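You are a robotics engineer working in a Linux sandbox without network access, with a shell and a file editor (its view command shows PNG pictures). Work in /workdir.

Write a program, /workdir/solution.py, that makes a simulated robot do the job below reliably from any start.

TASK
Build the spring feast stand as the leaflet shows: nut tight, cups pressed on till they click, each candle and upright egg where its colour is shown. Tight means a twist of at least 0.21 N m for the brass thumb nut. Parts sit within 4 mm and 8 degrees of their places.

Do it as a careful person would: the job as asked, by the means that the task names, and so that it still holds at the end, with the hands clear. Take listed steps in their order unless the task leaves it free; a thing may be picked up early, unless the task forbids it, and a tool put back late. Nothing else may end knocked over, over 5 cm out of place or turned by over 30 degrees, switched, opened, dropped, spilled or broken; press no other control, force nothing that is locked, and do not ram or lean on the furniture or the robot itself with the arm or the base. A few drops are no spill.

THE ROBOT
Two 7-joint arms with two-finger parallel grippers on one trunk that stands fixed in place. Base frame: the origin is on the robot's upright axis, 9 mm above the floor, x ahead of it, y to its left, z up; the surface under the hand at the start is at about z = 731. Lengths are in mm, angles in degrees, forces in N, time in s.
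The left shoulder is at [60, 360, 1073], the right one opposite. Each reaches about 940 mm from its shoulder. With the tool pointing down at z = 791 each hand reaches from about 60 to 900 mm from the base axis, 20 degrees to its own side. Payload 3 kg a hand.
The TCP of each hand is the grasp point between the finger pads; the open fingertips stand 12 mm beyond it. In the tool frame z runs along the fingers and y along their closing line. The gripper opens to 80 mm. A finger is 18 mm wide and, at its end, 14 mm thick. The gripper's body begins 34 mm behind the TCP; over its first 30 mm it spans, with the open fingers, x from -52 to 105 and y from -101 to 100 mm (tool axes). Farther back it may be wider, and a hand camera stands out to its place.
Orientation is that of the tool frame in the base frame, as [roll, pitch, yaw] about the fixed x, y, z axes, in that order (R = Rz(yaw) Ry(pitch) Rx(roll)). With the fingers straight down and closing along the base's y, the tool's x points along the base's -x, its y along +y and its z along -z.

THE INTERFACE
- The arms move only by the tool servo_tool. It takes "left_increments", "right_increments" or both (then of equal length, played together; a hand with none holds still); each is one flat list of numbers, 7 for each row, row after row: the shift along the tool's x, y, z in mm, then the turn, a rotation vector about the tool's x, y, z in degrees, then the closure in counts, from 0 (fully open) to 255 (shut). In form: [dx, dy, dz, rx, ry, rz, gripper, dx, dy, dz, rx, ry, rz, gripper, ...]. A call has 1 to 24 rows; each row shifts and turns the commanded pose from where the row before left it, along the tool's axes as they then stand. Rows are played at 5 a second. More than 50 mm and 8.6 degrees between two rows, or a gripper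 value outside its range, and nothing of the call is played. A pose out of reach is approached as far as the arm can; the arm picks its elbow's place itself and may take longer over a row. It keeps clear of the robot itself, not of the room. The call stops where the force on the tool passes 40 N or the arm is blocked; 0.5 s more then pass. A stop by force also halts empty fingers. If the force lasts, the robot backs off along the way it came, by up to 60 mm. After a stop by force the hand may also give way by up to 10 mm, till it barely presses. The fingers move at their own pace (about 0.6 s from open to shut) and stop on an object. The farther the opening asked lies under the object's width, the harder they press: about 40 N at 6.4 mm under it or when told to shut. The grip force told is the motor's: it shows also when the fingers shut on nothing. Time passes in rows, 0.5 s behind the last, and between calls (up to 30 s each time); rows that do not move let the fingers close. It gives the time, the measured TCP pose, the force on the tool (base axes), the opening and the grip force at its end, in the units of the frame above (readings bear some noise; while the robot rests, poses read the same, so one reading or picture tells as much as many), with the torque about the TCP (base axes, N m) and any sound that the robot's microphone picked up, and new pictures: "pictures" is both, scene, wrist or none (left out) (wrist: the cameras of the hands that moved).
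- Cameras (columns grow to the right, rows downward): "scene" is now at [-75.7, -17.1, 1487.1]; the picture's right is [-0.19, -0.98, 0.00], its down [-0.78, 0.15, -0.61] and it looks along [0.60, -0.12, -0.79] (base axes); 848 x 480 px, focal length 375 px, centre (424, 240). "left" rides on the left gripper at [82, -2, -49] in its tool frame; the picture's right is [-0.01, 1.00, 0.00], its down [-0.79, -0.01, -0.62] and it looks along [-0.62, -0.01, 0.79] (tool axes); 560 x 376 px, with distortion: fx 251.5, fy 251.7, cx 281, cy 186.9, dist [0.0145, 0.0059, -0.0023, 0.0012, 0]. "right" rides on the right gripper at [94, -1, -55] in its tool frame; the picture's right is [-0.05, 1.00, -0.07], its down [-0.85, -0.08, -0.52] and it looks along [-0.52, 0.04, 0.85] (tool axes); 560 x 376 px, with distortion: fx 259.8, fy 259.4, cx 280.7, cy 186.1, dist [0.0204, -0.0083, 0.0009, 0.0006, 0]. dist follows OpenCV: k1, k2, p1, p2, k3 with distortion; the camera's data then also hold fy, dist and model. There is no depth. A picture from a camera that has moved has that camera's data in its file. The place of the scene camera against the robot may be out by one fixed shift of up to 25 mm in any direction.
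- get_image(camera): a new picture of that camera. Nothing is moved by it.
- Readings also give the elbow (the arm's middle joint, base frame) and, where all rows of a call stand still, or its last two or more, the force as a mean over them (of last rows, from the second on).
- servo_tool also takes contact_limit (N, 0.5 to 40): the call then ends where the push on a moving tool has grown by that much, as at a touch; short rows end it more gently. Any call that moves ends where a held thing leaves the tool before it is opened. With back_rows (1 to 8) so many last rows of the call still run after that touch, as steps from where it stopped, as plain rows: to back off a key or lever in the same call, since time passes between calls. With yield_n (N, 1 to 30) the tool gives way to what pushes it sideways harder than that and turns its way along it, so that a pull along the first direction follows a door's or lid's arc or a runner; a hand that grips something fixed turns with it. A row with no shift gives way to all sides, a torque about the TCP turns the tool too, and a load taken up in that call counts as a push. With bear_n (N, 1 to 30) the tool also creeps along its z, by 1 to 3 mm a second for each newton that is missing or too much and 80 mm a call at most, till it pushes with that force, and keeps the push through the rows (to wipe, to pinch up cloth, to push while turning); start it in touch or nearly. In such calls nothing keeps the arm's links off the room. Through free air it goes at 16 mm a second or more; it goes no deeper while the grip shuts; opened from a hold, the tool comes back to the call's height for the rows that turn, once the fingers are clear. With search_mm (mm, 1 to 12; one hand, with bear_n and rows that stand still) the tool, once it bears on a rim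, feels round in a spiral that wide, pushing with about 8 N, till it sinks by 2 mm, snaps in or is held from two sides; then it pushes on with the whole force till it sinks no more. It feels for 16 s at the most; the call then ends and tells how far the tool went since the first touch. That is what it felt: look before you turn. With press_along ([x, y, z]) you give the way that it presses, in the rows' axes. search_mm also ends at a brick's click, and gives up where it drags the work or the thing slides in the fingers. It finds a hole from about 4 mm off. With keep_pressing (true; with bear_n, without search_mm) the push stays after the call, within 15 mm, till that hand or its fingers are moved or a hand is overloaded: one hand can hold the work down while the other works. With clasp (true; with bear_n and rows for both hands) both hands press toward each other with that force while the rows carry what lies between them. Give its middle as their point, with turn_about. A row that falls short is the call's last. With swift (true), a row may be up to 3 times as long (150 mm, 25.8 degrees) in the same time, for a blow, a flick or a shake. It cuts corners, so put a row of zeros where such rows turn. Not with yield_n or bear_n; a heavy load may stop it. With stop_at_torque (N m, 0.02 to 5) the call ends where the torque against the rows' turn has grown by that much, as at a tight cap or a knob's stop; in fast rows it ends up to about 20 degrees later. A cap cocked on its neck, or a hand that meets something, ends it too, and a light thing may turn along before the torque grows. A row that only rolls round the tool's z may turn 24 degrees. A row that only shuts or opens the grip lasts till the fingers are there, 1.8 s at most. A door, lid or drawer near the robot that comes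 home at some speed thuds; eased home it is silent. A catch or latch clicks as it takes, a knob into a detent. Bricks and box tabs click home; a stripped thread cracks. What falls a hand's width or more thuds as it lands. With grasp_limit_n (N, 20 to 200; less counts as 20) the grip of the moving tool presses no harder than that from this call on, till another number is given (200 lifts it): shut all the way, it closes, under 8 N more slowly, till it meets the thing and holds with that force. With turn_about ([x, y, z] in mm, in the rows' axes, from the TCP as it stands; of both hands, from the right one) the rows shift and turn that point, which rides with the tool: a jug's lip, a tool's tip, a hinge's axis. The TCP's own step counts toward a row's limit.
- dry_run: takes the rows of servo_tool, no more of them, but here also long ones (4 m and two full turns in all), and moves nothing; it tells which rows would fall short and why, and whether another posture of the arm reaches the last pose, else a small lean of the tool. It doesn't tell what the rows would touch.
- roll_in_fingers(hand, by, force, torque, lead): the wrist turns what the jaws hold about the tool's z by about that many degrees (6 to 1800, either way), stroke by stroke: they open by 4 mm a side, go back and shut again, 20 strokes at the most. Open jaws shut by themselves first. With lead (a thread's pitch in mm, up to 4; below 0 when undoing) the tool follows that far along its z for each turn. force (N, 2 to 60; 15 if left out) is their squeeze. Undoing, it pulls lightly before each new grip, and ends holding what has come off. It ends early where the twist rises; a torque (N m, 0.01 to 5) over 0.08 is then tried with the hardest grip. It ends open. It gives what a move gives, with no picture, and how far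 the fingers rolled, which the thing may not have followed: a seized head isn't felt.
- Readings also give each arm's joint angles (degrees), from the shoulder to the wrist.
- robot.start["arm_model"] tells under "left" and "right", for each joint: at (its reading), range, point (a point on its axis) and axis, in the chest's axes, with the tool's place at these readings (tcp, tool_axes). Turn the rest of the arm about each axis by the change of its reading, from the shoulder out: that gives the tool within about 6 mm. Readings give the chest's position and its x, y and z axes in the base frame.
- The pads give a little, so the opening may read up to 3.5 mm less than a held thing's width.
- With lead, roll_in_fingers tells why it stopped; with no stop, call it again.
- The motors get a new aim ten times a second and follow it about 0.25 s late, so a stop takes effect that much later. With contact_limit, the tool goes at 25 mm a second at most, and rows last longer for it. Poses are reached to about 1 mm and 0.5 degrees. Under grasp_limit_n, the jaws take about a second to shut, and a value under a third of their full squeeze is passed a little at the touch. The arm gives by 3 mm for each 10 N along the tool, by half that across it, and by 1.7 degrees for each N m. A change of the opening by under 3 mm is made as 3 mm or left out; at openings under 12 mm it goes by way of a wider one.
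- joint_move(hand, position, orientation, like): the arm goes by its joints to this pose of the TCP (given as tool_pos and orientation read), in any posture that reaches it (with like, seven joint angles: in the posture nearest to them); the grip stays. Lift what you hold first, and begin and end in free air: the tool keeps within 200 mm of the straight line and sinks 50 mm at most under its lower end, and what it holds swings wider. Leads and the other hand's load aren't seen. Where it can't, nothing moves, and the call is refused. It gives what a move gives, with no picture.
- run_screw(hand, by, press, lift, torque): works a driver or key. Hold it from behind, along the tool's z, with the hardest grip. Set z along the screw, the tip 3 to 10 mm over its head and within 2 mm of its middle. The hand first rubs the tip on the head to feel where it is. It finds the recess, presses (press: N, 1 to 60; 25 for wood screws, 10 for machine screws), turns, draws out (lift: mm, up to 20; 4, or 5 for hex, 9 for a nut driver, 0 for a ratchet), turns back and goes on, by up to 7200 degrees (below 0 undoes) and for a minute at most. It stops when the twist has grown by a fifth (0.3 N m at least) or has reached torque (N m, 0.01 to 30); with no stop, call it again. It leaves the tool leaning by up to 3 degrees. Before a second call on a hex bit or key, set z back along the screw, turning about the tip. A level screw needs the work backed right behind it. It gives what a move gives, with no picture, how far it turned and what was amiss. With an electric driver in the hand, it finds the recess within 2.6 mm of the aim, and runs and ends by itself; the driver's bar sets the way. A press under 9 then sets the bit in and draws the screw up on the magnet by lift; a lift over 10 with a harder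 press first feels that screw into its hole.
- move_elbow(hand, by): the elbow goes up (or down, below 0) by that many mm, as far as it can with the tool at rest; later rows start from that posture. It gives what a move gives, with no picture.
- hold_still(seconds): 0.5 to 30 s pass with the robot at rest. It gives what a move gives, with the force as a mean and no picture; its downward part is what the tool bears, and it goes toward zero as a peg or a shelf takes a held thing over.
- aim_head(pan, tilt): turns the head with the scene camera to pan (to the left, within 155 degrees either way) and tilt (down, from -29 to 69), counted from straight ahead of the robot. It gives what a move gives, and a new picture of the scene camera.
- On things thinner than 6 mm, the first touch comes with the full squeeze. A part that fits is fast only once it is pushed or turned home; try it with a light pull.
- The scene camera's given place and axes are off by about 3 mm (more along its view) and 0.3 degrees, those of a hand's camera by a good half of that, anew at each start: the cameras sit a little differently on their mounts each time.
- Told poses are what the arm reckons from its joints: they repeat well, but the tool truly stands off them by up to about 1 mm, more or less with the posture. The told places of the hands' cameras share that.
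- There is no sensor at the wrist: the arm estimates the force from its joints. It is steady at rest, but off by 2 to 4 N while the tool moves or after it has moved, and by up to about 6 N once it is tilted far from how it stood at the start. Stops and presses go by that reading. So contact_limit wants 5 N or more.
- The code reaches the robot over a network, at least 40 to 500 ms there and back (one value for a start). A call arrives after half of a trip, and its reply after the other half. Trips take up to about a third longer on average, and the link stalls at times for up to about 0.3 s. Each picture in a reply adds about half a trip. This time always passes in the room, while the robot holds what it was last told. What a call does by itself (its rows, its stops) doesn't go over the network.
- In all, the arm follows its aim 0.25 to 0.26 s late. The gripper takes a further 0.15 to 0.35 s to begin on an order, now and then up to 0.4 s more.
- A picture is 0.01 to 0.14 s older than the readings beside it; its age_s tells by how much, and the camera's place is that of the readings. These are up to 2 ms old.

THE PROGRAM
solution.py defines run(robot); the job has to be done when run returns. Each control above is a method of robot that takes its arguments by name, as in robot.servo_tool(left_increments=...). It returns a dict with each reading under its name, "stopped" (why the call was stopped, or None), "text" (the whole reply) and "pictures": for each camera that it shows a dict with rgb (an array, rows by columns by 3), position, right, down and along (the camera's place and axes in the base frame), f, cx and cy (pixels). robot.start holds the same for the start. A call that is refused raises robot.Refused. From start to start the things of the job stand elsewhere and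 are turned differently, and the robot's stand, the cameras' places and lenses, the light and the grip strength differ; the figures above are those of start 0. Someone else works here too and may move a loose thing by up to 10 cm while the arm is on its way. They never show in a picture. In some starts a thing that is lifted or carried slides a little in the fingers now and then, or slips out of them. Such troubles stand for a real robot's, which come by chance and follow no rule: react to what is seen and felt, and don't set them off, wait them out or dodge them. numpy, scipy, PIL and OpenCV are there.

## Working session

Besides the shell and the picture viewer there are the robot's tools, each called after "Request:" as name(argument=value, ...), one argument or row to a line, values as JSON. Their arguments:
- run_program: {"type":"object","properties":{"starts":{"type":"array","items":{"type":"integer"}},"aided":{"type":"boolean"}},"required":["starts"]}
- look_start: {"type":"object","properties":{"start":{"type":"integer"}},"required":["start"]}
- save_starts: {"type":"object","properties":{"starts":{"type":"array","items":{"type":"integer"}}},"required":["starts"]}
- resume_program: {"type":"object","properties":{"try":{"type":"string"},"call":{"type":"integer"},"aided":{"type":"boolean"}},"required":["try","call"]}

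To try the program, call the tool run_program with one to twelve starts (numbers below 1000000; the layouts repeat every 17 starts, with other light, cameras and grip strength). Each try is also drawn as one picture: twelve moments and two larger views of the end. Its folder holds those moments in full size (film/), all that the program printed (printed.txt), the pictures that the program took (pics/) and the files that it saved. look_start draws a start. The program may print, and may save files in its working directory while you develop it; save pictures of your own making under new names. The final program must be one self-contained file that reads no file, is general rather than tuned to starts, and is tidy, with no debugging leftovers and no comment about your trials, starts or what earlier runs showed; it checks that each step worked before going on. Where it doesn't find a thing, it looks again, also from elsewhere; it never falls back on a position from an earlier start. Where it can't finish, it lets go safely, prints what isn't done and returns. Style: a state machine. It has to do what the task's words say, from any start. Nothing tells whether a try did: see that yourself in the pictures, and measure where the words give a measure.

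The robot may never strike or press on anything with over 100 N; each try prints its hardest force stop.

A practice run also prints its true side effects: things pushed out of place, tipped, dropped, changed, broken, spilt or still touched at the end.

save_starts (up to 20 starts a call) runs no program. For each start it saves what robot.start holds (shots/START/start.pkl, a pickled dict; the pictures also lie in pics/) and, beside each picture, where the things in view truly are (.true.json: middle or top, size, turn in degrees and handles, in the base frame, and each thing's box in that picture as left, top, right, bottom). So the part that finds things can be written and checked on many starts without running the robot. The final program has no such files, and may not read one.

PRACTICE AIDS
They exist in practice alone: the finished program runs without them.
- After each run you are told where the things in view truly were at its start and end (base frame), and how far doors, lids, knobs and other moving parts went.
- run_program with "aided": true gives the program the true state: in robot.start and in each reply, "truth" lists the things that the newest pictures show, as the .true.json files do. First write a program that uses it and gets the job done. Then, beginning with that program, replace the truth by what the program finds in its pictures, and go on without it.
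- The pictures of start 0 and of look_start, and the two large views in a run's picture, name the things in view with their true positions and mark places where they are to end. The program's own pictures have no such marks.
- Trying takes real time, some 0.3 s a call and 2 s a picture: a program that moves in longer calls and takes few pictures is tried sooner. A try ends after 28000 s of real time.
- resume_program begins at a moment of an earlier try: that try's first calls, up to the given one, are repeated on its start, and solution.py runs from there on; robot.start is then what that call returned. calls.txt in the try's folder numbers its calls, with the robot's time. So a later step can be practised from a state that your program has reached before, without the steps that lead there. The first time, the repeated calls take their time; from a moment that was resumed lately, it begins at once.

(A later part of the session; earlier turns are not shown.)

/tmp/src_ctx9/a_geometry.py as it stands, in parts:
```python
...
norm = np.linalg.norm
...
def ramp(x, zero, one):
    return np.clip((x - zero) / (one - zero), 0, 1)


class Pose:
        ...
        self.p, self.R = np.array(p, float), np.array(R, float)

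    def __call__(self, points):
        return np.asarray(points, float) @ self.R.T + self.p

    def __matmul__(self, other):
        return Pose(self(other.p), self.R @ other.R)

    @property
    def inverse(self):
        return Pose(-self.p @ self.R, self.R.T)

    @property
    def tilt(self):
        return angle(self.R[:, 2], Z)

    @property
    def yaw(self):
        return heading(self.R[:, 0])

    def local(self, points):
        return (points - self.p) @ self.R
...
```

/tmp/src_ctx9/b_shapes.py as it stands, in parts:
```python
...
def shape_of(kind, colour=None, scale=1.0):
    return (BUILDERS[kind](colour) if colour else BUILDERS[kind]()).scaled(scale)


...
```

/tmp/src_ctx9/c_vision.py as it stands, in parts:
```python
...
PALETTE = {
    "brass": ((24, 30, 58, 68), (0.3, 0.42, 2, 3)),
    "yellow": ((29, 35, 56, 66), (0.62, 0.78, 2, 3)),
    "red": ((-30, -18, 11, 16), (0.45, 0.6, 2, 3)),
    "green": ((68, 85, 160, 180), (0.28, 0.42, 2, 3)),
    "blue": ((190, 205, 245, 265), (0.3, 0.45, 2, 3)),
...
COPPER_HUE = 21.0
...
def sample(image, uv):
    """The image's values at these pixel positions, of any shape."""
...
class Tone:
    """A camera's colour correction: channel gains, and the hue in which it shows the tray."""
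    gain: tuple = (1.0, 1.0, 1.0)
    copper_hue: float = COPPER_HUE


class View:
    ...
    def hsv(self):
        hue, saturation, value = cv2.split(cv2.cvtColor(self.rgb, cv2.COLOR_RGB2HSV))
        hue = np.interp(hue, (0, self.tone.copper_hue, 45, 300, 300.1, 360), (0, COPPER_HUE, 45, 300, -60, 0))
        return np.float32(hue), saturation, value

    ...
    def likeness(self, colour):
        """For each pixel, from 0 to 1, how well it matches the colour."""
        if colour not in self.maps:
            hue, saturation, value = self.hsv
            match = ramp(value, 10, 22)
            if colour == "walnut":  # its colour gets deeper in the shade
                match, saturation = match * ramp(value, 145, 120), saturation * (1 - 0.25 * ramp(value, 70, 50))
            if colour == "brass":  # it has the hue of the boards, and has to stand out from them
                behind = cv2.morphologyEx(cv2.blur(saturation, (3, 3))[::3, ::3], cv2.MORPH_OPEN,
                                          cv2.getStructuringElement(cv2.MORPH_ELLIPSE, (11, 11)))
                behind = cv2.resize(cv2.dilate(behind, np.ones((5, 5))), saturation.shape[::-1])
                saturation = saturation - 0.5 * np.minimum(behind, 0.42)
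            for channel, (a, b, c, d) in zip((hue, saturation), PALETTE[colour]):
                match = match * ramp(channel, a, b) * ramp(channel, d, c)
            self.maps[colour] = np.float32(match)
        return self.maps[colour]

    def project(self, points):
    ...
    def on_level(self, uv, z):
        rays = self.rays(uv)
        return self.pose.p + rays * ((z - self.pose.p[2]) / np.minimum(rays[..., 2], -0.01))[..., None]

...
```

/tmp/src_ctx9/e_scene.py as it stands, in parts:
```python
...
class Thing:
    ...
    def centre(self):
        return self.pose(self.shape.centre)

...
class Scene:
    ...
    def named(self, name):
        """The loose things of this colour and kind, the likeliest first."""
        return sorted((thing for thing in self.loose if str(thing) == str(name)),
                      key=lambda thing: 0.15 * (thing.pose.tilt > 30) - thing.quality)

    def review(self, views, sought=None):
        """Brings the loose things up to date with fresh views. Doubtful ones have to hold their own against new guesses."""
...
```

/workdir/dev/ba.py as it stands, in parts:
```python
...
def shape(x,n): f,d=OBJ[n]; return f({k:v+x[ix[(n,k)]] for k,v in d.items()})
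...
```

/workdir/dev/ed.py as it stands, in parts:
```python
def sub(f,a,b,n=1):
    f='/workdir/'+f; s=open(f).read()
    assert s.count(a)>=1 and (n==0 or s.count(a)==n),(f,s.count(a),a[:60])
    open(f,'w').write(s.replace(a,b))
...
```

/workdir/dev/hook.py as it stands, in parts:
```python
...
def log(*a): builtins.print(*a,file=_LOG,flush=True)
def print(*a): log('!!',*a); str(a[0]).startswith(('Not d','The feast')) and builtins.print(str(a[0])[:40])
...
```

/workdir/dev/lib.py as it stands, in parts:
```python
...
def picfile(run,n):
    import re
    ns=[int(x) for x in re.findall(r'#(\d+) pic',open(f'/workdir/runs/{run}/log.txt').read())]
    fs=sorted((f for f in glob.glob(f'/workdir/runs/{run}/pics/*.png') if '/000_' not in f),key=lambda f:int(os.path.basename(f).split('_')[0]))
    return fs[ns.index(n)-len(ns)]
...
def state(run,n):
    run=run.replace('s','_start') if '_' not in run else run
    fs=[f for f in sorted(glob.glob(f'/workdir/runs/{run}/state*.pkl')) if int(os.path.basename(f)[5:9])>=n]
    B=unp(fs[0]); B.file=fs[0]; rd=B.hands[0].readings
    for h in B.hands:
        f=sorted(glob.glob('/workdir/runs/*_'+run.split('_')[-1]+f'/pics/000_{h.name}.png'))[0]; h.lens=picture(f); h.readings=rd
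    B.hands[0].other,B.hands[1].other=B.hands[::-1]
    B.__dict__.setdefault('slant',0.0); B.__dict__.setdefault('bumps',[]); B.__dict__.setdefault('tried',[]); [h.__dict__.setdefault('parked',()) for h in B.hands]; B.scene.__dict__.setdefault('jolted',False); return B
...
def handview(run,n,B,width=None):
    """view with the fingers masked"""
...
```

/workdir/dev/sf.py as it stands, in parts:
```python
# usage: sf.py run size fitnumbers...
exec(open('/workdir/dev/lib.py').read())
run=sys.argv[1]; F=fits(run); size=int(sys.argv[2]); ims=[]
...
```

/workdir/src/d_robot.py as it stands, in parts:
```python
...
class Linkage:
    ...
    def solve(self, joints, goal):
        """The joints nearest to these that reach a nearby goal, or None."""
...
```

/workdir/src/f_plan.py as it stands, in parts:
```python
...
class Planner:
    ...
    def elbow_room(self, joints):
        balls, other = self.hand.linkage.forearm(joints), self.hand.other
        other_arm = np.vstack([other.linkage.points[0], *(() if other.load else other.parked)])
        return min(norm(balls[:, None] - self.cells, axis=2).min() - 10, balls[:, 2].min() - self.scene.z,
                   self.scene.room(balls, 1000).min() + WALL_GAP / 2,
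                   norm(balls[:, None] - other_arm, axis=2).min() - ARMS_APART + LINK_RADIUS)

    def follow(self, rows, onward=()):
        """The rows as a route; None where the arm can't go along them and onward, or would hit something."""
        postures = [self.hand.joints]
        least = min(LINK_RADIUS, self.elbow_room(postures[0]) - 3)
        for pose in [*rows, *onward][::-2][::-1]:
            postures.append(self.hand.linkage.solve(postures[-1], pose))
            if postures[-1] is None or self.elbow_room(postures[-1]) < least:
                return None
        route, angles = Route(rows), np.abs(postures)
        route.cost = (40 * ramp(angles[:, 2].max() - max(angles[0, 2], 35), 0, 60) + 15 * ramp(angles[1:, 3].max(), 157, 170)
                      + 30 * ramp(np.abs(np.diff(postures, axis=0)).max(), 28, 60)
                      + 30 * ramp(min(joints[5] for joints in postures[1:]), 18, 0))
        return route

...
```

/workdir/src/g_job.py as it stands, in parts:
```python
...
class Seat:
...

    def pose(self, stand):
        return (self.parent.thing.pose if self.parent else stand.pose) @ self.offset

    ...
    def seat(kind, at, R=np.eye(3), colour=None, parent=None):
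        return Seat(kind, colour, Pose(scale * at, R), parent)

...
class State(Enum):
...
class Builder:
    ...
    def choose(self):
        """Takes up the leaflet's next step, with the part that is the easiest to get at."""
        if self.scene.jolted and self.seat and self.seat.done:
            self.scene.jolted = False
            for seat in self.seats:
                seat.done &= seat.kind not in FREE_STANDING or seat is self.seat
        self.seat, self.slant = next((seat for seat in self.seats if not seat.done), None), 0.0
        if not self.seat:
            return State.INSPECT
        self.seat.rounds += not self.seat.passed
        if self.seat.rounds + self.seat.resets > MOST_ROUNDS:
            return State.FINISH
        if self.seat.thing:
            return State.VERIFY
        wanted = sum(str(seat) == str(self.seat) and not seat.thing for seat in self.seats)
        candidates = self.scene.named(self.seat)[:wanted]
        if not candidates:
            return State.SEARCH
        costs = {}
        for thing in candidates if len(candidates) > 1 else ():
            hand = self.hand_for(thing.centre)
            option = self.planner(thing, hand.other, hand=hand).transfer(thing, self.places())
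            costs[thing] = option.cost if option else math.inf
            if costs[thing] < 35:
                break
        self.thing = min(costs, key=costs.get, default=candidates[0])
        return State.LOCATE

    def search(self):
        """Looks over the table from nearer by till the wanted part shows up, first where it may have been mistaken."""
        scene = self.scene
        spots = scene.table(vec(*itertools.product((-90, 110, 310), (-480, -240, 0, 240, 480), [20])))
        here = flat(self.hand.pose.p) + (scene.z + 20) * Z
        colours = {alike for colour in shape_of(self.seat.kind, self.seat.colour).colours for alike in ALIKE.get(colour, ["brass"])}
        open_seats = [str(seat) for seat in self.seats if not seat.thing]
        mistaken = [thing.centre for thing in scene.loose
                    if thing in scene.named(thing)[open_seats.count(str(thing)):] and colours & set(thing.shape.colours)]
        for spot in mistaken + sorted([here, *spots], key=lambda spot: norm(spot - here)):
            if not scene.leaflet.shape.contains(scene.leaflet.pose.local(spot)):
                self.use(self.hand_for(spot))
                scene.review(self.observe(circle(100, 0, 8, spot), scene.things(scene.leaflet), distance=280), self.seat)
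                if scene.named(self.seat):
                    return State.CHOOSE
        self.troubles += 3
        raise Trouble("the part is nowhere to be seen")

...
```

View /workdir/v/a.png

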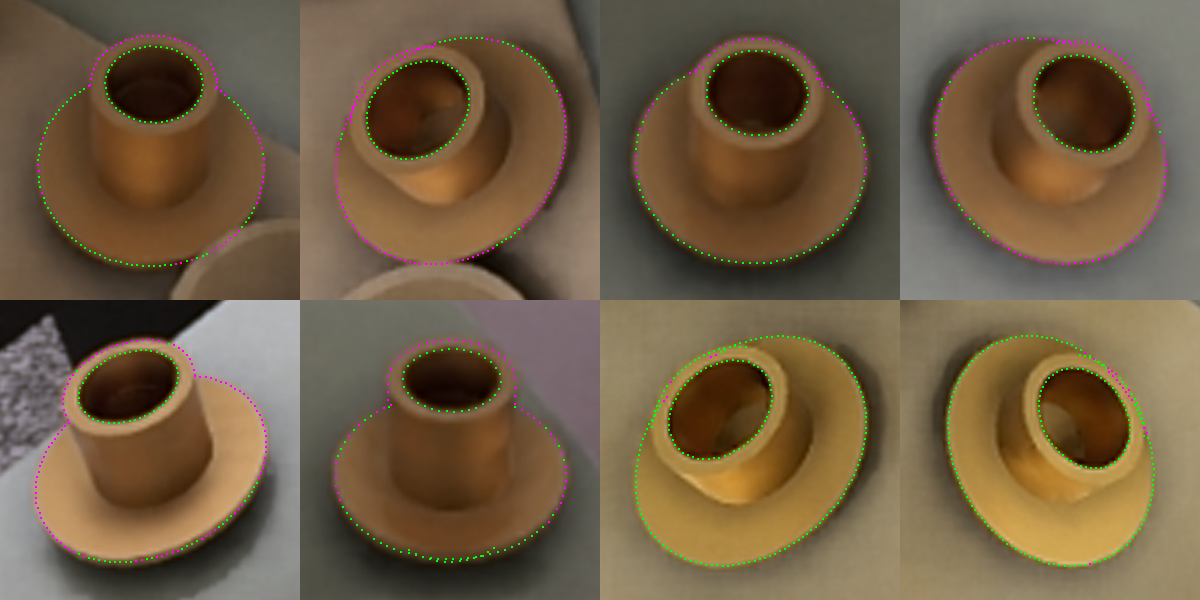

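```bash
cd /workdir && cat > dev/hue.py <<'E'
exec(open('/workdir/dev/lib.py').read())
import re
out=[]
for f in sorted(glob.glob('/workdir/runs/03[0258]_*/log.txt')):
    run=f.split('/')[-2]; L=open(f).read().split('\n'); pics=[]; row={}
    for l in L:
        m=re.search(r'#(\d+) pic',l)
        if m: pics.append(int(m.group(1)))
        m=re.match(r'PLAN (cup|nut|dish|yellow egg) #(\d+)',l)
        if m and m.group(1) not in row and pics[-1]==int(m.group(2)):
            try:
                B=state(run,pics[-1]); t=B.thing; V=[handview(run,k,B) for k in pics[-2:]]
            except Exception as e: continue
            H=[]
            for v in V:
                uv=v.project(t.pose(t.shape.core)); raw=cv2.cvtColor(v.rgb,cv2.COLOR_RGB2HSV)
                H.append(np.column_stack([sample(raw,uv),sample(v.hsv[0],uv)]))
            H=np.vstack(H); H=H[H[:,2]>np.median(H[:,2])]; row[m.group(1)]=(np.median(H,0),V[0].tone.copper_hue,t.quality,B.hand.name[0])
    print(run.replace('_start','s').ljust(8),' | '.join('%s%s h%.0f>%.0f s%.2f cu%.0f q%.2f'%(k[:3],r[3],r[0][0],r[0][3],r[0][1],r[1],r[2]) for k,r in sorted(row.items())),flush=True)
E
timeout 550 python3 dev/hue.py
```

```text
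030s37   cupr h32>32 s0.64 cu21 q0.67 | disl h26>22 s0.71 cu25 q0.91 | nutl h42>41 s0.46 cu25 q0.52 | yelr h42>42 s0.84 cu21 q0.72
030s38   cupr h39>37 s0.90 cu27 q0.97 | disl h19>16 s0.65 cu26 q0.94 | nutl h44>44 s0.69 cu26 q0.80 | yelr h44>44 s0.86 cu27 q0.71
030s40   cupr h39>38 s0.75 cu23 q0.94 | disl h21>25 s0.64 cu16 q0.91 | nutl h36>37 s0.58 cu16 q0.66 | yelr h48>48 s0.86 cu23 q0.76
030s41   cupr h37>36 s0.78 cu22 q0.96 | disl h20>19 s0.63 cu22 q0.99 | nutl h221>221 s0.15 cu22 q0.58 | yelr h42>41 s0.82 cu22 q0.66
030s44   cupr h39>38 s0.78 cu24 q0.79 | disl h22>22 s0.68 cu21 q0.99 | nutl h38>38 s0.64 cu21 q0.78 | yelr h46>46 s0.83 cu24 q0.56
030s52   cupr h39>39 s0.70 cu23 q0.72 | disl h25>23 s0.70 cu23 q0.99 | nutl h43>42 s0.62 cu23 q0.88 | yelr h45>45 s0.84 cu23 q0.74
030s53   cupr h35>35 s0.76 cu19 q0.89 | disl h25>24 s0.74 cu21 q0.95 | nutl h40>40 s0.56 cu21 q0.69 | yelr h44>44 s0.81 cu19 q0.64
030s56   yelr h43>43 s0.80 cu23 q0.55
032s46   yelr h44>44 s0.86 cu23 q0.71
032s47   cupr h38>40 s0.68 cu15 q0.72 | disl h19>25 s0.66 cu13 q0.95 | nutl h32>35 s0.59 cu13 q0.81 | yelr h46>46 s0.91 cu15 q0.75
032s49   cupr h35>35 s0.69 cu21 q0.88 | disl h21>17 s0.65 cu25 q0.95 | nutl h40>39 s0.69 cu25 q0.69 | yelr h44>44 s0.85 cu21 q0.80
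032s50   cupr h37>37 s0.62 cu22 q0.81 | disl h24>20 s0.76 cu25 q0.95 | nutl h39>38 s0.67 cu25 q0.85 | yelr h40>40 s0.79 cu22 q0.68
032s51   cupr h38>39 s0.66 cu19 q0.87 | disl h23>22 s0.62 cu22 q0.88 | nutl h43>43 s0.57 cu22 q0.69 | yelr h45>45 s0.82 cu19 q0.62
032s59   cupr h37>38 s0.70 cu18 q0.87 | disl h15>22 s0.60 cu14 q0.91 | nutl h53>53 s0.45 cu14 q0.58 | yelr h49>49 s0.85 cu18 q0.68
032s60   disl h15>16 s0.64 cu20 q0.97 | nutl h39>39 s0.64 cu20 q0.86 | yelr h43>43 s0.84 cu21 q0.66
032s62   cupr h32>31 s0.59 cu23 q0.58 | disl h15>13 s0.65 cu23 q0.99 | nutl h36>35 s0.66 cu23 q0.81 | yelr h45>45 s0.81 cu23 q0.77
032s65   cupr h37>36 s0.73 cu25 q0.97 | disl h17>18 s0.60 cu20 q0.90 | nutl h34>34 s0.55 cu20 q0.63 | yelr h46>46 s0.94 cu25 q0.81
032s73   yelr h41>41 s0.91 cu24 q0.74
035s54   cupr h35>33 s0.71 cu24 q0.84 | disl h23>20 s0.66 cu24 q0.80 | nutl h39>38 s0.53 cu24 q0.67 | yelr h41>40 s0.76 cu24 q0.68
035s55   cupr h36>35 s0.62 cu24 q0.82 | disl h22>21 s0.68 cu22 q0.89 | nutl h46>46 s0.39 cu22 q0.59 | yelr h45>45 s0.85 cu24 q0.69
035s57   cupr h38>36 s0.70 cu25 q0.92 | disl h23>19 s0.58 cu25 q0.96 | nutl h41>40 s0.61 cu25 q0.78 | yelr h47>47 s0.92 cu25 q0.79
035s58   cupr h40>40 s0.78 cu21 q0.97 | disl h27>27 s0.74 cu21 q0.99 | nutl h226>226 s0.14 cu21 q0.57 | yelr h44>44 s0.83 cu21 q0.66
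035s61   cupr h34>37 s0.70 cu13 q0.75 | disl h17>21 s0.60 cu17 q0.96 | nutl h229>229 s0.13 cu17 q0.51 | yelr h42>43 s0.91 cu13 q0.70
035s63   cupr h33>34 s0.78 cu19 q0.93 | disl h21>25 s0.67 cu16 q0.98 | nutl h34>36 s0.59 cu16 q0.86 | yelr h46>46 s0.87 cu19 q0.81
035s69   cupr h38>38 s0.64 cu19 q0.65 | disl h22>22 s0.75 cu22 q0.97 | nutl h41>40 s0.58 cu22 q0.63 | yelr h44>44 s0.85 cu19 q0.73
035s70   cupr h36>35 s0.72 cu24 q0.96 | disl h25>22 s0.77 cu24 q0.97 | nutl h147>147 s0.08 cu24 q0.57 | yelr h46>46 s0.89 cu24 q0.60
035s77   cupr h38>39 s0.74 cu16 q0.95 | disl h22>26 s0.68 cu16 q0.98 | nutl h39>40 s0.62 cu16 q0.78 | yelr h45>45 s0.98 cu16 q0.73
035s90   cupr h39>37 s0.81 cu25 q0.93 | disl h18>15 s0.69 cu26 q0.93 | nutl h38>37 s0.66 cu26 q0.90 | yelr h44>44 s0.96 cu25 q0.64
038s100  cupr h36>38 s0.58 cu14 q0.63 | disl h20>25 s0.67 cu14 q0.99 | nutl h31>34 s0.56 cu14 q0.83 | yelr h42>43 s0.78 cu14 q0.61
038s85   cupr h38>36 s0.86 cu26 q0.98 | disl h27>22 s0.72 cu26 q0.96 | nutl h43>43 s0.52 cu26 q0.51 | yelr h44>43 s0.88 cu26 q0.66
038s86   cupr h29>29 s0.60 cu20 q0.55 | disl h21>17 s0.59 cu25 q0.94 | nutl h40>39 s0.59 cu25 q0.72 | yelr h43>43 s0.81 cu20 q0.63
038s87   cupr h39>38 s0.68 cu23 q0.90 | disl h21>23 s0.68 cu18 q0.94 | nutl h44>44 s0.57 cu18 q0.71 | yelr h46>46 s0.93 cu23 q0.77
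038s88   cupr h38>36 s0.64 cu25 q0.89 | disl h23>23 s0.65 cu22 q0.95 | nutl h48>48 s0.43 cu22 q0.62 | yelr h47>47 s0.89 cu25 q0.75
038s89   cupr h36>37 s0.67 cu17 q0.94 | disl h23>25 s0.65 cu18 q0.93 | nutl h41>42 s0.62 cu18 q0.73 | yelr h44>44 s0.83 cu17 q0.83
038s93   cupr h40>39 s0.78 cu24 q0.94 | disl h23>20 s0.63 cu24 q0.81 | nutl h41>40 s0.52 cu24 q0.65 | yelr h46>46 s0.95 cu24 q0.70
038s96   cupr h35>35 s0.69 cu22 q0.80 | disl h24>22 s0.69 cu22 q0.99 | nutl h42>42 s0.67 cu22 q0.84 | yelr h42>42 s0.90 cu22 q0.66
038s98   cupr h38>39 s0.83 cu18 q0.92 | disl h16>23 s0.56 cu14 q0.92 | nutl h38>40 s0.55 cu14 q0.63 | yelr h40>41 s0.90 cu18 q0.66
038s99   cupr h40>39 s0.79 cu23 q0.96 | disl h19>19 s0.58 cu21 q0.95 | nutl h36>36 s0.57 cu21 q0.71 | yelr h47>47 s0.92 cu23 q0.76
```

```bash
cd /workdir && cat > /tmp/t1.py <<'E'
exec(open('/workdir/dev/lib.py').read())
import copy
for run,n,pics in (('038s86',495,(498,500)),('038s86',530,(533,535)),('038s86',601,(603,605)),('038s86',693,(695,697))):
    for sh in (2,0,-2,-4,-6):
        PALETTE['brass']=((24+sh,30+sh,58,68),PALETTE['brass'][1])
        B=state(run,n); V=[handview(run,k,B) for k in pics]; t0=time.time()
        c=V[0].on_level(V[0].size/2,B.scene.z); t=min(B.scene.named('cup'),key=lambda t:norm(t.centre-c))
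        old={id(x):x.pose.p.copy() for x in B.scene.loose}
        B.scene.review(V,t)
        print(n,sh,'%.0fs'%(time.time()-t0),[(str(x),*x.centre.round().astype(int).tolist(),round(x.pose.tilt),round(x.quality,2)) for x in B.scene.loose if id(x) not in old or (old[id(x)]!=x.pose.p).any()])
E
timeout 550 python3 /tmp/t1.py
```

```text
495 2 6s [('yellow candle', 536, -442, 782, 0, 0.92), ('green candle', 540, -281, 783, 0, 0.9), ('nut', 479, -222, 746, 0, 0.42)]
495 0 7s [('yellow candle', 536, -442, 782, 0, 0.92), ('green candle', 540, -281, 783, 0, 0.9), ('cup', 421, -493, 748, 0, 0.41), ('cup', 485, -427, 756, 0, 0.57), ('nut', 479, -222, 746, 0, 0.44)]
495 -2 7s [('yellow candle', 536, -442, 782, 0, 0.92), ('green candle', 540, -281, 783, 0, 0.9), ('cup', 421, -493, 748, 0, 0.51), ('cup', 485, -427, 756, 0, 0.59), ('nut', 479, -222, 746, 0, 0.44)]
495 -4 9s [('yellow candle', 536, -442, 782, 0, 0.92), ('green candle', 540, -281, 783, 0, 0.9), ('cup', 421, -493, 748, 0, 0.51), ('cup', 485, -427, 756, 0, 0.59), ('arm', 489, -95, 748, 80, 0.42), ('nut', 479, -222, 746, 0, 0.44)]
495 -6 10s [('yellow candle', 536, -442, 782, 0, 0.92), ('green candle', 540, -281, 783, 0, 0.9), ('cup', 421, -493, 748, 0, 0.51), ('cup', 485, -427, 756, 0, 0.59), ('arm', 481, -112, 748, 89, 0.37), ('nut', 479, -222, 746, 0, 0.44)]
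530 2 9s [('yellow candle', 536, -441, 782, 0, 0.88), ('nut', 470, -284, 740, 25, 0.55), ('nut', 477, -212, 739, 6, 0.36), ('cup', 273, -232, 748, 0, 0.56)]
530 0 9s [('yellow candle', 536, -441, 782, 0, 0.88), ('cup', 274, -233, 748, 0, 0.76), ('cup', 421, -493, 748, 0, 0.47), ('nut', 470, -284, 740, 26, 0.56), ('nut', 477, -208, 738, 5, 0.37), ('cup', 485, -427, 756, 0, 0.55)]
530 -2 9s [('yellow candle', 536, -441, 782, 0, 0.88), ('cup', 274, -233, 748, 0, 0.73), ('cup', 421, -493, 748, 0, 0.52), ('nut', 470, -284, 740, 26, 0.56), ('nut', 477, -208, 738, 5, 0.37), ('cup', 485, -427, 756, 0, 0.57)]
530 -4 13s [('yellow candle', 536, -441, 782, 0, 0.88), ('cup', 274, -233, 748, 0, 0.73), ('cup', 421, -493, 748, 0, 0.54), ('nut', 470, -284, 740, 26, 0.56), ('nut', 477, -208, 738, 5, 0.37), ('cup', 485, -427, 756, 0, 0.57)]
530 -6 14s [('yellow candle', 536, -441, 782, 0, 0.88), ('cup', 274, -233, 748, 0, 0.75), ('cup', 421, -493, 748, 0, 0.53), ('arm', 450, -119, 751, 87, 0.48), ('arm', 500, -106, 745, 84, 0.48), ('nut', 470, -284, 740, 26, 0.56), ('nut', 477, -208, 738, 5, 0.37), ('cup', 485, -427, 756, 0, 0.57)]
601 2 1s [('yellow candle', 536, -442, 783, 0, 0.9), ('red candle', 546, -381, 783, 0, 0.95)]
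601 0 2s [('yellow candle', 536, -442, 783, 0, 0.9), ('red candle', 546, -381, 783, 0, 0.95), ('cup', 485, -428, 757, 0, 0.45)]
601 -2 2s [('yellow candle', 536, -442, 783, 0, 0.9), ('red candle', 546, -381, 783, 0, 0.95), ('cup', 485, -428, 757, 0, 0.58)]
601 -4 2s [('yellow candle', 536, -442, 783, 0, 0.9), ('red candle', 546, -381, 783, 0, 0.95), ('cup', 485, -428, 757, 0, 0.61)]
601 -6 2s [('yellow candle', 536, -442, 783, 0, 0.9), ('red candle', 546, -381, 783, 0, 0.95), ('cup', 485, -428, 757, 0, 0.61)]
693 2 2s []
693 0 2s [('cup', 274, -232, 748, 0, 0.59)]
693 -2 3s [('cup', 274, -232, 748, 0, 0.59)]
693 -4 3s [('cup', 274, -232, 748, 0, 0.59), ('arm', 479, -108, 747, 70, 0.7)]
693 -6 5s [('arm', 467, -102, 750, 100, 0.68), ('cup', 274, -232, 748, 0, 0.59)]
```

```bash
cd /workdir && cat > /tmp/e1.py <<'E'
exec(open('/workdir/dev/ed.py').read())
sub('src/f_plan.py','''        for pose in [*rows, *onward][::-2][::-1]:
            postures.append(self.hand.linkage.solve(postures[-1], pose))
            if postures[-1] is None or self.elbow_room(postures[-1]) < least:
                return None
''','''        for count, pose in enumerate([*rows, *onward], len(rows) + len(onward)):
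            if count % 2 or postures[-1][3] < 80:  # every other pose will do, unless the arm is nearly stretched
                postures.append(self.hand.linkage.solve(postures[-1], pose))
                if postures[-1] is None or self.elbow_room(postures[-1]) < least:
                    return None
''')
sub('src/c_vision.py','''    """A camera's colour correction: channel gains, and the hue in which it shows the tray."""
    gain: tuple = (1.0, 1.0, 1.0)
    copper_hue: float = COPPER_HUE
''','''    """A camera's colour correction: channel gains, and the hue in which it shows the tray."""
    gain: tuple = (1.0, 1.0, 1.0)
    copper_hue: float = COPPER_HUE
    leeway: tuple = ()  # colours, each with the share of its soft limits by which its range of hues is widened
''')
sub('src/c_vision.py','''            for channel, (a, b, c, d) in zip((hue, saturation), PALETTE[colour]):
                match = match * ramp(channel, a, b) * ramp(channel, d, c)
''','''            leeways = dict(self.tone.leeway).get(colour, 0), 0
            for channel, (a, b, c, d), leeway in zip((hue, saturation), PALETTE[colour], leeways):
                match = match * ramp(channel + leeway * (b - a), a, b) * ramp(channel - leeway * (d - c), d, c)
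''')
sub('src/g_job.py','''        if self.seat.thing:
            return State.VERIFY
        wanted''','''        for hand in self.hands:  # after a miss, the part's colour is judged more leniently
            hand.tone.leeway = tuple((colour, 0.3 * (self.troubles % 3)) for colour in self.seat.shape.colours)
        if self.seat.thing:
            return State.VERIFY
        wanted''')
sub('src/g_job.py','''    def pose(self, stand):
''','''    @property
    def shape(self):
        return shape_of(self.kind, self.colour)

    def pose(self, stand):
''')
sub('src/g_job.py','shape_of(self.seat.kind, self.seat.colour).colours for alike','self.seat.shape.colours for alike')
E
python3 /tmp/e1.py; grep -n "def ramp" -A4 src/a_geometry.py; python3 - <<'E'
exec(open('/workdir/dev/lib.py').read())
B=state('038s86',601)
for L in (0,.3):
    B.hands[1].tone.leeway=(('brass',L),)
    V=[handview('038s86',k,B) for k in (603,605)]; t=B.thing; B.scene.review(V,t); print([(x.centre,x.quality) for x in B.scene.named('cup')])
for n in (3,4): print([k for c,k in enumerate(range(n),n) if c%2])
E
./mk ""
```

```text
65:def ramp(x, zero, one):
66-    return np.clip((x - zero) / (one - zero), 0, 1)
67-
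68-
69-class Pose:
[(array([ 485.17, -427.58,  756.76]), 0.4500047008942804)]
[(array([ 485.16, -427.58,  756.77]), 0.5693703552811396)]
[0, 2]
[1, 3]
```

```bash
cd /workdir && ./mk "" && python3 -c "import ast;ast.parse(open('solution.py').read())" && grep -c leeway solution.py && rm -rf /tmp/src_ctx10 && cp -r src /tmp/src_ctx10 && df -h /workdir | tail -1 && ls runs | tail -2
```

```text
7
/dev/vda        252G  8.6G   73G  11% /
038_start99
039_start88
```

Request:
run_program(
  starts=[107,91,92,94,95,97,101,105],
  aided=false,
)

```text
start 107: the program ran to its end; ended at 1818 s after 773 calls; force stops 0; side effects: none; picture: runs/040_start107/film.png
truly, at the start (base frame, mm): copper feast stand middle [535.0, 106.0, 808.0], turned -90.0 degrees; walnut hub block middle [504.0, 418.0, 761.0], turned -89.0 degrees; copper top dish middle [498.0, 536.0, 765.0], turned 174.0 degrees; ribboned wheat pot middle [849.0, 528.0, 770.0], turned -106.0 degrees; brass candle arm middle [625.0, 335.0, 765.0], turned -47.0 degrees; red feast candle middle [589.0, -145.0, 793.0], turned 7.0 degrees; red wooden egg middle [368.0, -359.0, 768.0], turned 14.0 degrees; brass candle arm middle [685.0, 337.0, 765.0], turned -44.0 degrees; yellow feast candle middle [596.0, -232.0, 793.0], turned -154.0 degrees; yellow wooden egg middle [514.0, -148.0, 779.0], turned -97.0 degrees; brass candle arm middle [422.0, 560.0, 756.0], turned 79.0 degrees; green feast candle middle [610.0, -283.0, 793.0], turned 16.0 degrees; green wooden egg middle [390.0, -273.0, 777.0], turned 120.0 degrees; brass candle arm middle [390.0, 428.0, 756.0], turned 100.0 degrees; blue feast candle middle [615.0, -54.0, 793.0], turned -14.0 degrees; blue wooden egg middle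 [515.0, -216.0, 779.0], turned -104.0 degrees
truly, at the end (base frame, mm): copper feast stand middle [535.0, 107.0, 808.0], turned -91.0 degrees; walnut hub block middle [535.0, 106.0, 837.0], turned -91.0 degrees; copper top dish middle [536.0, 106.0, 861.0], turned 152.0 degrees; ribboned wheat pot middle [535.0, 107.0, 904.0], turned 167.0 degrees; brass candle arm middle [594.0, 105.0, 845.0], turned -1.0 degrees; red feast candle middle [534.0, 9.0, 909.0], turned 16.0 degrees; red wooden egg middle [597.0, 166.0, 775.0], turned -122.0 degrees; brass candle arm middle [534.0, 48.0, 845.0], turned -91.0 degrees; yellow feast candle middle [632.0, 105.0, 910.0], turned -99.0 degrees; yellow wooden egg middle [476.0, 169.0, 775.0], turned -58.0 degrees; brass candle arm middle [476.0, 107.0, 845.0], turned 179.0 degrees; green feast candle middle [537.0, 203.0, 910.0], turned 39.0 degrees; green wooden egg middle [474.0, 47.0, 775.0], turned -70.0 degrees; brass candle arm middle [536.0, 165.0, 845.0], turned 89.0 degrees; blue feast candle middle [437.0, 108.0, 909.0], turned 11.0 degrees; blue wooden egg middle [595.0, 45.0, 775.0], turned 26.0 degrees
The feast stand is built.

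start 91: the program ran to its end; ended at 1775 s after 751 calls; force stops 1, the hardest at 40 N; side effects: none; picture: runs/040_start91/film.png
truly, at the start (base frame, mm): copper feast stand middle [490.0, -96.0, 808.0], turned -101.0 degrees; walnut hub block middle [382.0, 211.0, 765.0], turned 160.0 degrees; copper top dish middle [363.0, 309.0, 768.0], turned 108.0 degrees; ribboned wheat pot middle [290.0, 95.0, 788.0], turned 79.0 degrees; brass candle arm middle [492.0, 423.0, 760.0], turned 6.0 degrees; red feast candle middle [622.0, -346.0, 795.0], turned 127.0 degrees; red wooden egg middle [516.0, -348.0, 781.0], turned -80.0 degrees; brass candle arm middle [500.0, 180.0, 768.0], turned 44.0 degrees; blue feast candle middle [595.0, -274.0, 795.0], turned -143.0 degrees; blue wooden egg middle [612.0, -549.0, 771.0], turned 113.0 degrees; brass candle arm middle [657.0, 282.0, 760.0], turned -84.0 degrees; green feast candle middle [579.0, -468.0, 795.0], turned -173.0 degrees; green wooden egg middle [513.0, -411.0, 781.0], turned 28.0 degrees; brass candle arm middle [312.0, -93.0, 760.0], turned -36.0 degrees; yellow feast candle middle [592.0, -399.0, 795.0], turned 45.0 degrees; yellow wooden egg middle [448.0, -406.0, 779.0], turned -61.0 degrees
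truly, at the end (base frame, mm): copper feast stand middle [551.0, -94.0, 808.0], turned -101.0 degrees; walnut hub block middle [551.0, -94.0, 835.0], turned 168.0 degrees; copper top dish middle [550.0, -95.0, 857.0], turned 121.0 degrees; ribboned wheat pot middle [550.0, -95.0, 898.0], turned 81.0 degrees; brass candle arm middle [497.0, -83.0, 842.0], turned 168.0 degrees; red feast candle middle [532.0, -183.0, 902.0], turned 135.0 degrees; red wooden egg middle [616.0, -49.0, 778.0], turned -122.0 degrees; blue feast candle middle [639.0, -113.0, 902.0], turned -108.0 degrees; blue wooden egg middle [506.0, -29.0, 778.0], turned 123.0 degrees; brass candle arm middle [540.0, -148.0, 842.0], turned -102.0 degrees; green feast candle middle [570.0, -7.0, 903.0], turned -150.0 degrees; green wooden egg middle [485.0, -139.0, 778.0], turned 91.0 degrees; brass candle arm middle [562.0, -41.0, 843.0], turned 78.0 degrees; yellow feast candle middle [462.0, -76.0, 902.0], turned 85.0 degrees; yellow wooden egg middle [595.0, -160.0, 778.0], turned -151.0 degrees; brass candle cup middle [569.0, -8.0, 868.0], turned 169.0 degrees
The feast stand is built.

start 92: the program ran to its end; ended at 1581 s after 731 calls; force stops 0; side effects: none; picture: runs/040_start92/film.png
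truly, at the start (base frame, mm): copper feast stand middle [424.0, 58.0, 812.0], turned -90.0 degrees; walnut hub block middle [332.0, 337.0, 768.0], turned -35.0 degrees; copper top dish middle [338.0, 434.0, 771.0], turned 34.0 degrees; ribboned wheat pot middle [251.0, 102.0, 791.0], turned -144.0 degrees; brass candle arm middle [738.0, 419.0, 763.0], turned -99.0 degrees; red feast candle middle [532.0, -335.0, 799.0], turned 163.0 degrees; red wooden egg middle [623.0, -269.0, 774.0], turned -152.0 degrees; brass candle arm middle [588.0, 272.0, 763.0], turned 68.0 degrees; blue feast candle middle [537.0, -166.0, 799.0], turned 151.0 degrees; blue wooden egg middle [357.0, -347.0, 783.0], turned 128.0 degrees; brass candle arm middle [285.0, 253.0, 771.0], turned -159.0 degrees; green feast candle middle [534.0, -219.0, 799.0], turned -42.0 degrees; green wooden egg middle [462.0, -277.0, 785.0], turned -13.0 degrees; brass candle arm middle [356.0, 573.0, 763.0], turned -164.0 degrees; yellow feast candle middle [545.0, -293.0, 799.0], turned 132.0 degrees; yellow wooden egg middle [460.0, -213.0, 785.0], turned 137.0 degrees
truly, at the end (base frame, mm): copper feast stand middle [423.0, 57.0, 812.0], turned -90.0 degrees; walnut hub block middle [423.0, 57.0, 840.0], turned 0.0 degrees; copper top dish middle [423.0, 57.0, 863.0], turned -74.0 degrees; ribboned wheat pot middle [422.0, 57.0, 905.0], turned -110.0 degrees; red feast candle middle [423.0, -36.0, 909.0], turned -170.0 degrees; red wooden egg middle [481.0, 115.0, 781.0], turned 46.0 degrees; brass candle arm middle [479.0, 58.0, 848.0], turned 0.0 degrees; blue feast candle middle [516.0, 58.0, 909.0], turned 142.0 degrees; blue wooden egg middle [365.0, 115.0, 781.0], turned 111.0 degrees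; brass candle arm middle [423.0, 1.0, 848.0], turned -90.0 degrees; green feast candle middle [423.0, 151.0, 909.0], turned -16.0 degrees; green wooden egg middle [365.0, -1.0, 781.0], turned 39.0 degrees; brass candle arm middle [423.0, 114.0, 848.0], turned 90.0 degrees; yellow feast candle middle [330.0, 57.0, 910.0], turned 134.0 degrees; yellow wooden egg middle [481.0, -1.0, 781.0], turned 141.0 degrees; brass candle cup middle [423.0, -34.0, 873.0], turned -130.0 degrees
The feast stand is built.

start 94: the program ran to its end; ended at 1657 s after 797 calls; force stops 0; side effects: none; picture: runs/040_start94/film.png
truly, at the start (base frame, mm): copper feast stand middle [540.0, -142.0, 800.0], turned -82.0 degrees; walnut hub block middle [441.0, 178.0, 757.0], turned 76.0 degrees; copper top dish middle [489.0, 277.0, 760.0], turned -125.0 degrees; ribboned wheat pot middle [503.0, 63.0, 788.0], turned 0.0 degrees; brass candle arm middle [713.0, -23.0, 752.0], turned -66.0 degrees; red feast candle middle [595.0, -382.0, 787.0], turned 43.0 degrees; red wooden egg middle [398.0, -570.0, 763.0], turned -136.0 degrees; brass candle arm middle [674.0, 57.0, 745.0], turned -171.0 degrees; blue feast candle middle [602.0, -346.0, 787.0], turned 162.0 degrees; blue wooden egg middle [679.0, -366.0, 763.0], turned -85.0 degrees; brass candle arm middle [815.0, 235.0, 752.0], turned 135.0 degrees; green feast candle middle [556.0, -476.0, 787.0], turned 65.0 degrees; green wooden egg middle [504.0, -392.0, 773.0], turned -124.0 degrees; yellow feast candle middle [542.0, -540.0, 787.0], turned 32.0 degrees; yellow wooden egg middle [492.0, -454.0, 773.0], turned 121.0 degrees; brass thumb nut middle [442.0, 394.0, 746.0], turned 94.0 degrees
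truly, at the end (base frame, mm): copper feast stand middle [538.0, -142.0, 800.0], turned -82.0 degrees; walnut hub block middle [539.0, -142.0, 827.0], turned 98.0 degrees; copper top dish middle [538.0, -143.0, 849.0], turned -130.0 degrees; ribboned wheat pot middle [538.0, -143.0, 890.0], turned 4.0 degrees; brass candle arm middle [546.0, -196.0, 834.0], turned -82.0 degrees; red feast candle middle [552.0, -232.0, 894.0], turned 57.0 degrees; red wooden egg middle [586.0, -79.0, 770.0], turned -98.0 degrees; brass candle arm middle [531.0, -89.0, 835.0], turned 98.0 degrees; blue feast candle middle [628.0, -130.0, 894.0], turned 112.0 degrees; blue wooden egg middle [475.0, -95.0, 770.0], turned 137.0 degrees; brass candle arm middle [485.0, -150.0, 834.0], turned -172.0 degrees; green feast candle middle [526.0, -54.0, 895.0], turned 101.0 degrees; green wooden egg middle [491.0, -206.0, 770.0], turned 177.0 degrees; brass candle arm middle [593.0, -135.0, 834.0], turned 8.0 degrees; yellow feast candle middle [449.0, -156.0, 894.0], turned 61.0 degrees; yellow wooden egg middle [602.0, -190.0, 770.0], turned -156.0 degrees
The feast stand is built.

start 95: the program ran to its end; ended at 1476 s after 788 calls; force stops 0; side effects: none; picture: runs/040_start95/film.png
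truly, at the start (base frame, mm): copper feast stand middle [495.0, 27.0, 796.0], turned -76.0 degrees; copper top dish middle [403.0, 417.0, 754.0], turned 154.0 degrees; ribboned wheat pot middle [534.0, 385.0, 784.0], turned -13.0 degrees; brass candle arm middle [652.0, 469.0, 745.0], turned 112.0 degrees; red feast candle middle [630.0, -376.0, 782.0], turned 25.0 degrees; red wooden egg middle [531.0, -341.0, 768.0], turned -57.0 degrees; brass candle arm middle [673.0, 163.0, 745.0], turned -91.0 degrees; blue feast candle middle [593.0, -198.0, 782.0], turned -116.0 degrees; blue wooden egg middle [317.0, -38.0, 757.0], turned -14.0 degrees; brass candle arm middle [732.0, 384.0, 745.0], turned 173.0 degrees; green feast candle middle [596.0, -260.0, 782.0], turned 147.0 degrees; green wooden egg middle [435.0, -327.0, 766.0], turned 146.0 degrees; brass candle arm middle [451.0, 212.0, 754.0], turned 172.0 degrees; yellow feast candle middle [602.0, -342.0, 782.0], turned -7.0 degrees; yellow wooden egg middle [525.0, -275.0, 768.0], turned -149.0 degrees; brass candle cup middle [340.0, -333.0, 746.0], turned 118.0 degrees
truly, at the end (base frame, mm): copper feast stand middle [494.0, 27.0, 796.0], turned -76.0 degrees; walnut hub block middle [494.0, 26.0, 825.0], turned 104.0 degrees; copper top dish middle [493.0, 26.0, 848.0], turned 166.0 degrees; ribboned wheat pot middle [493.0, 26.0, 892.0], turned -35.0 degrees; brass candle arm middle [550.0, 40.0, 833.0], turned 14.0 degrees; red feast candle middle [516.0, -67.0, 896.0], turned 49.0 degrees; red wooden egg middle [537.0, 99.0, 764.0], turned 27.0 degrees; brass candle arm middle [507.0, -30.0, 833.0], turned -76.0 degrees; blue feast candle middle [587.0, 50.0, 896.0], turned -121.0 degrees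; blue wooden egg middle [421.0, 70.0, 764.0], turned -35.0 degrees; brass candle arm middle [480.0, 83.0, 833.0], turned 104.0 degrees; green feast candle middle [471.0, 120.0, 896.0], turned 167.0 degrees; green wooden egg middle [450.0, -46.0, 764.0], turned -123.0 degrees; brass candle arm middle [437.0, 12.0, 833.0], turned -166.0 degrees; yellow feast candle middle [400.0, 3.0, 896.0], turned 29.0 degrees; yellow wooden egg middle [566.0, -17.0, 764.0], turned -155.0 degrees
The feast stand is built.

start 97: the program ran to its end; ended at 1506 s after 772 calls; force stops 0; side effects: none; picture: runs/040_start97/film.png
truly, at the start (base frame, mm): copper feast stand middle [576.0, -26.0, 797.0], turned -96.0 degrees; walnut hub block middle [449.0, 273.0, 751.0], turned 73.0 degrees; copper top dish middle [478.0, 376.0, 755.0], turned 88.0 degrees; ribboned wheat pot middle [667.0, 156.0, 784.0], turned -94.0 degrees; brass candle arm middle [840.0, 299.0, 747.0], turned 19.0 degrees; red feast candle middle [645.0, -279.0, 783.0], turned 151.0 degrees; red wooden egg middle [531.0, -494.0, 758.0], turned -148.0 degrees; brass candle arm middle [744.0, 191.0, 747.0], turned 97.0 degrees; blue feast candle middle [665.0, -220.0, 783.0], turned -154.0 degrees; blue wooden egg middle [745.0, -299.0, 758.0], turned -76.0 degrees; brass candle arm middle [728.0, 411.0, 749.0], turned -5.0 degrees; green feast candle middle [692.0, -417.0, 783.0], turned 109.0 degrees; green wooden egg middle [591.0, -364.0, 769.0], turned -26.0 degrees; brass candle arm middle [452.0, 467.0, 747.0], turned 34.0 degrees; yellow feast candle middle [693.0, -330.0, 783.0], turned -132.0 degrees; yellow wooden egg middle [583.0, -298.0, 769.0], turned 147.0 degrees
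truly, at the end (base frame, mm): copper feast stand middle [577.0, -25.0, 797.0], turned -96.0 degrees; walnut hub block middle [577.0, -25.0, 825.0], turned -6.0 degrees; copper top dish middle [576.0, -26.0, 849.0], turned 61.0 degrees; ribboned wheat pot middle [576.0, -26.0, 891.0], turned -108.0 degrees; brass candle arm middle [520.0, -19.0, 833.0], turned 174.0 degrees; red feast candle middle [568.0, -120.0, 896.0], turned 163.0 degrees; red wooden egg middle [642.0, 27.0, 765.0], turned -49.0 degrees; brass candle arm middle [583.0, 32.0, 833.0], turned 84.0 degrees; blue feast candle middle [671.0, -36.0, 896.0], turned -147.0 degrees; blue wooden egg middle [524.0, 40.0, 765.0], turned 105.0 degrees; brass candle arm middle [571.0, -82.0, 833.0], turned -96.0 degrees; green feast candle middle [588.0, 69.0, 896.0], turned 134.0 degrees; green wooden egg middle [512.0, -78.0, 765.0], turned -62.0 degrees; brass candle arm middle [634.0, -32.0, 833.0], turned -6.0 degrees; yellow feast candle middle [483.0, -15.0, 896.0], turned -111.0 degrees; yellow wooden egg middle [629.0, -90.0, 765.0], turned 85.0 degrees
The feast stand is built.

start 101: the program ran to its end; ended at 1513 s after 805 calls; force stops 0; side effects: none; picture: runs/040_start101/film.png
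truly, at the start (base frame, mm): copper feast stand middle [558.0, -1.0, 793.0], turned -82.0 degrees; walnut hub block middle [531.0, 293.0, 749.0], turned -163.0 degrees; copper top dish middle [551.0, 415.0, 753.0], turned 132.0 degrees; brass candle arm middle [815.0, 345.0, 744.0], turned -125.0 degrees; red feast candle middle [647.0, -275.0, 780.0], turned -98.0 degrees; red wooden egg middle [720.0, -175.0, 749.0], turned -44.0 degrees; brass candle arm middle [713.0, 512.0, 744.0], turned 137.0 degrees; blue feast candle middle [628.0, -176.0, 780.0], turned -126.0 degrees; blue wooden egg middle [504.0, -170.0, 764.0], turned 135.0 degrees; brass candle arm middle [545.0, 496.0, 744.0], turned 155.0 degrees; green feast candle middle [625.0, -213.0, 780.0], turned 29.0 degrees; green wooden egg middle [550.0, -254.0, 766.0], turned -177.0 degrees; brass candle arm middle [608.0, 206.0, 753.0], turned -89.0 degrees; yellow feast candle middle [655.0, -395.0, 780.0], turned -127.0 degrees; yellow wooden egg middle [560.0, -317.0, 766.0], turned 100.0 degrees; brass candle cup middle [450.0, -214.0, 754.0], turned 58.0 degrees
truly, at the end (base frame, mm): copper feast stand middle [558.0, 0.0, 793.0], turned -82.0 degrees; walnut hub block middle [558.0, 0.0, 821.0], turned 8.0 degrees; copper top dish middle [558.0, 0.0, 844.0], turned 134.0 degrees; ribboned wheat pot middle [558.0, 1.0, 885.0], turned 68.0 degrees; brass candle arm middle [503.0, -8.0, 829.0], turned -172.0 degrees; red feast candle middle [571.0, -92.0, 890.0], turned -86.0 degrees; red wooden egg middle [607.0, 65.0, 762.0], turned -107.0 degrees; brass candle arm middle [550.0, 56.0, 829.0], turned 98.0 degrees; blue feast candle middle [650.0, 13.0, 890.0], turned -165.0 degrees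; blue wooden egg middle [493.0, 49.0, 762.0], turned -160.0 degrees; brass candle arm middle [566.0, -55.0, 829.0], turned -82.0 degrees; green feast candle middle [546.0, 92.0, 890.0], turned 67.0 degrees; green wooden egg middle [509.0, -65.0, 762.0], turned -143.0 degrees; brass candle arm middle [613.0, 8.0, 829.0], turned 8.0 degrees; yellow feast candle middle [466.0, -12.0, 890.0], turned -102.0 degrees; yellow wooden egg middle [623.0, -49.0, 762.0], turned 112.0 degrees
The feast stand is built.

start 105: the program ran to its end; ended at 1497 s after 770 calls; force stops 0; side effects: none; picture: runs/040_start105/film.png
truly, at the start (base frame, mm): copper feast stand middle [470.0, -133.0, 798.0], turned -107.0 degrees; walnut hub block middle [429.0, 153.0, 753.0], turned -158.0 degrees; copper top dish middle [471.0, 271.0, 757.0], turned 96.0 degrees; ribboned wheat pot middle [427.0, 55.0, 786.0], turned 79.0 degrees; brass candle arm middle [733.0, 247.0, 748.0], turned 35.0 degrees; red feast candle middle [575.0, -409.0, 785.0], turned -95.0 degrees; red wooden egg middle [305.0, -443.0, 760.0], turned -35.0 degrees; brass candle arm middle [491.0, 129.0, 757.0], turned -68.0 degrees; blue feast candle middle [594.0, -369.0, 785.0], turned 149.0 degrees; blue wooden egg middle [304.0, -234.0, 760.0], turned 156.0 degrees; brass candle arm middle [610.0, 279.0, 757.0], turned -122.0 degrees; green feast candle middle [563.0, -564.0, 785.0], turned 108.0 degrees; green wooden egg middle [493.0, -419.0, 771.0], turned 71.0 degrees; brass candle arm middle [543.0, 27.0, 748.0], turned 15.0 degrees; yellow feast candle middle [562.0, -480.0, 785.0], turned 129.0 degrees; yellow wooden egg middle [482.0, -484.0, 771.0], turned 55.0 degrees
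truly, at the end (base frame, mm): copper feast stand middle [472.0, -134.0, 798.0], turned -107.0 degrees; walnut hub block middle [473.0, -134.0, 827.0], turned 163.0 degrees; copper top dish middle [473.0, -134.0, 850.0], turned 69.0 degrees; ribboned wheat pot middle [473.0, -135.0, 893.0], turned 72.0 degrees; brass candle arm middle [456.0, -189.0, 835.0], turned -107.0 degrees; red feast candle middle [445.0, -225.0, 897.0], turned -70.0 degrees; red wooden egg middle [546.0, -95.0, 767.0], turned -54.0 degrees; blue feast candle middle [563.0, -162.0, 898.0], turned 138.0 degrees; blue wooden egg middle [434.0, -60.0, 767.0], turned 154.0 degrees; brass candle arm middle [489.0, -80.0, 835.0], turned 73.0 degrees; green feast candle middle [501.0, -43.0, 897.0], turned 135.0 degrees; green wooden egg middle [399.0, -173.0, 767.0], turned 72.0 degrees; brass candle arm middle [418.0, -118.0, 835.0], turned 163.0 degrees; yellow feast candle middle [382.0, -106.0, 897.0], turned 165.0 degrees; yellow wooden egg middle [511.0, -208.0, 767.0], turned 50.0 degrees; brass candle cup middle [383.0, -107.0, 860.0], turned 174.0 degrees
The feast stand is built.
```

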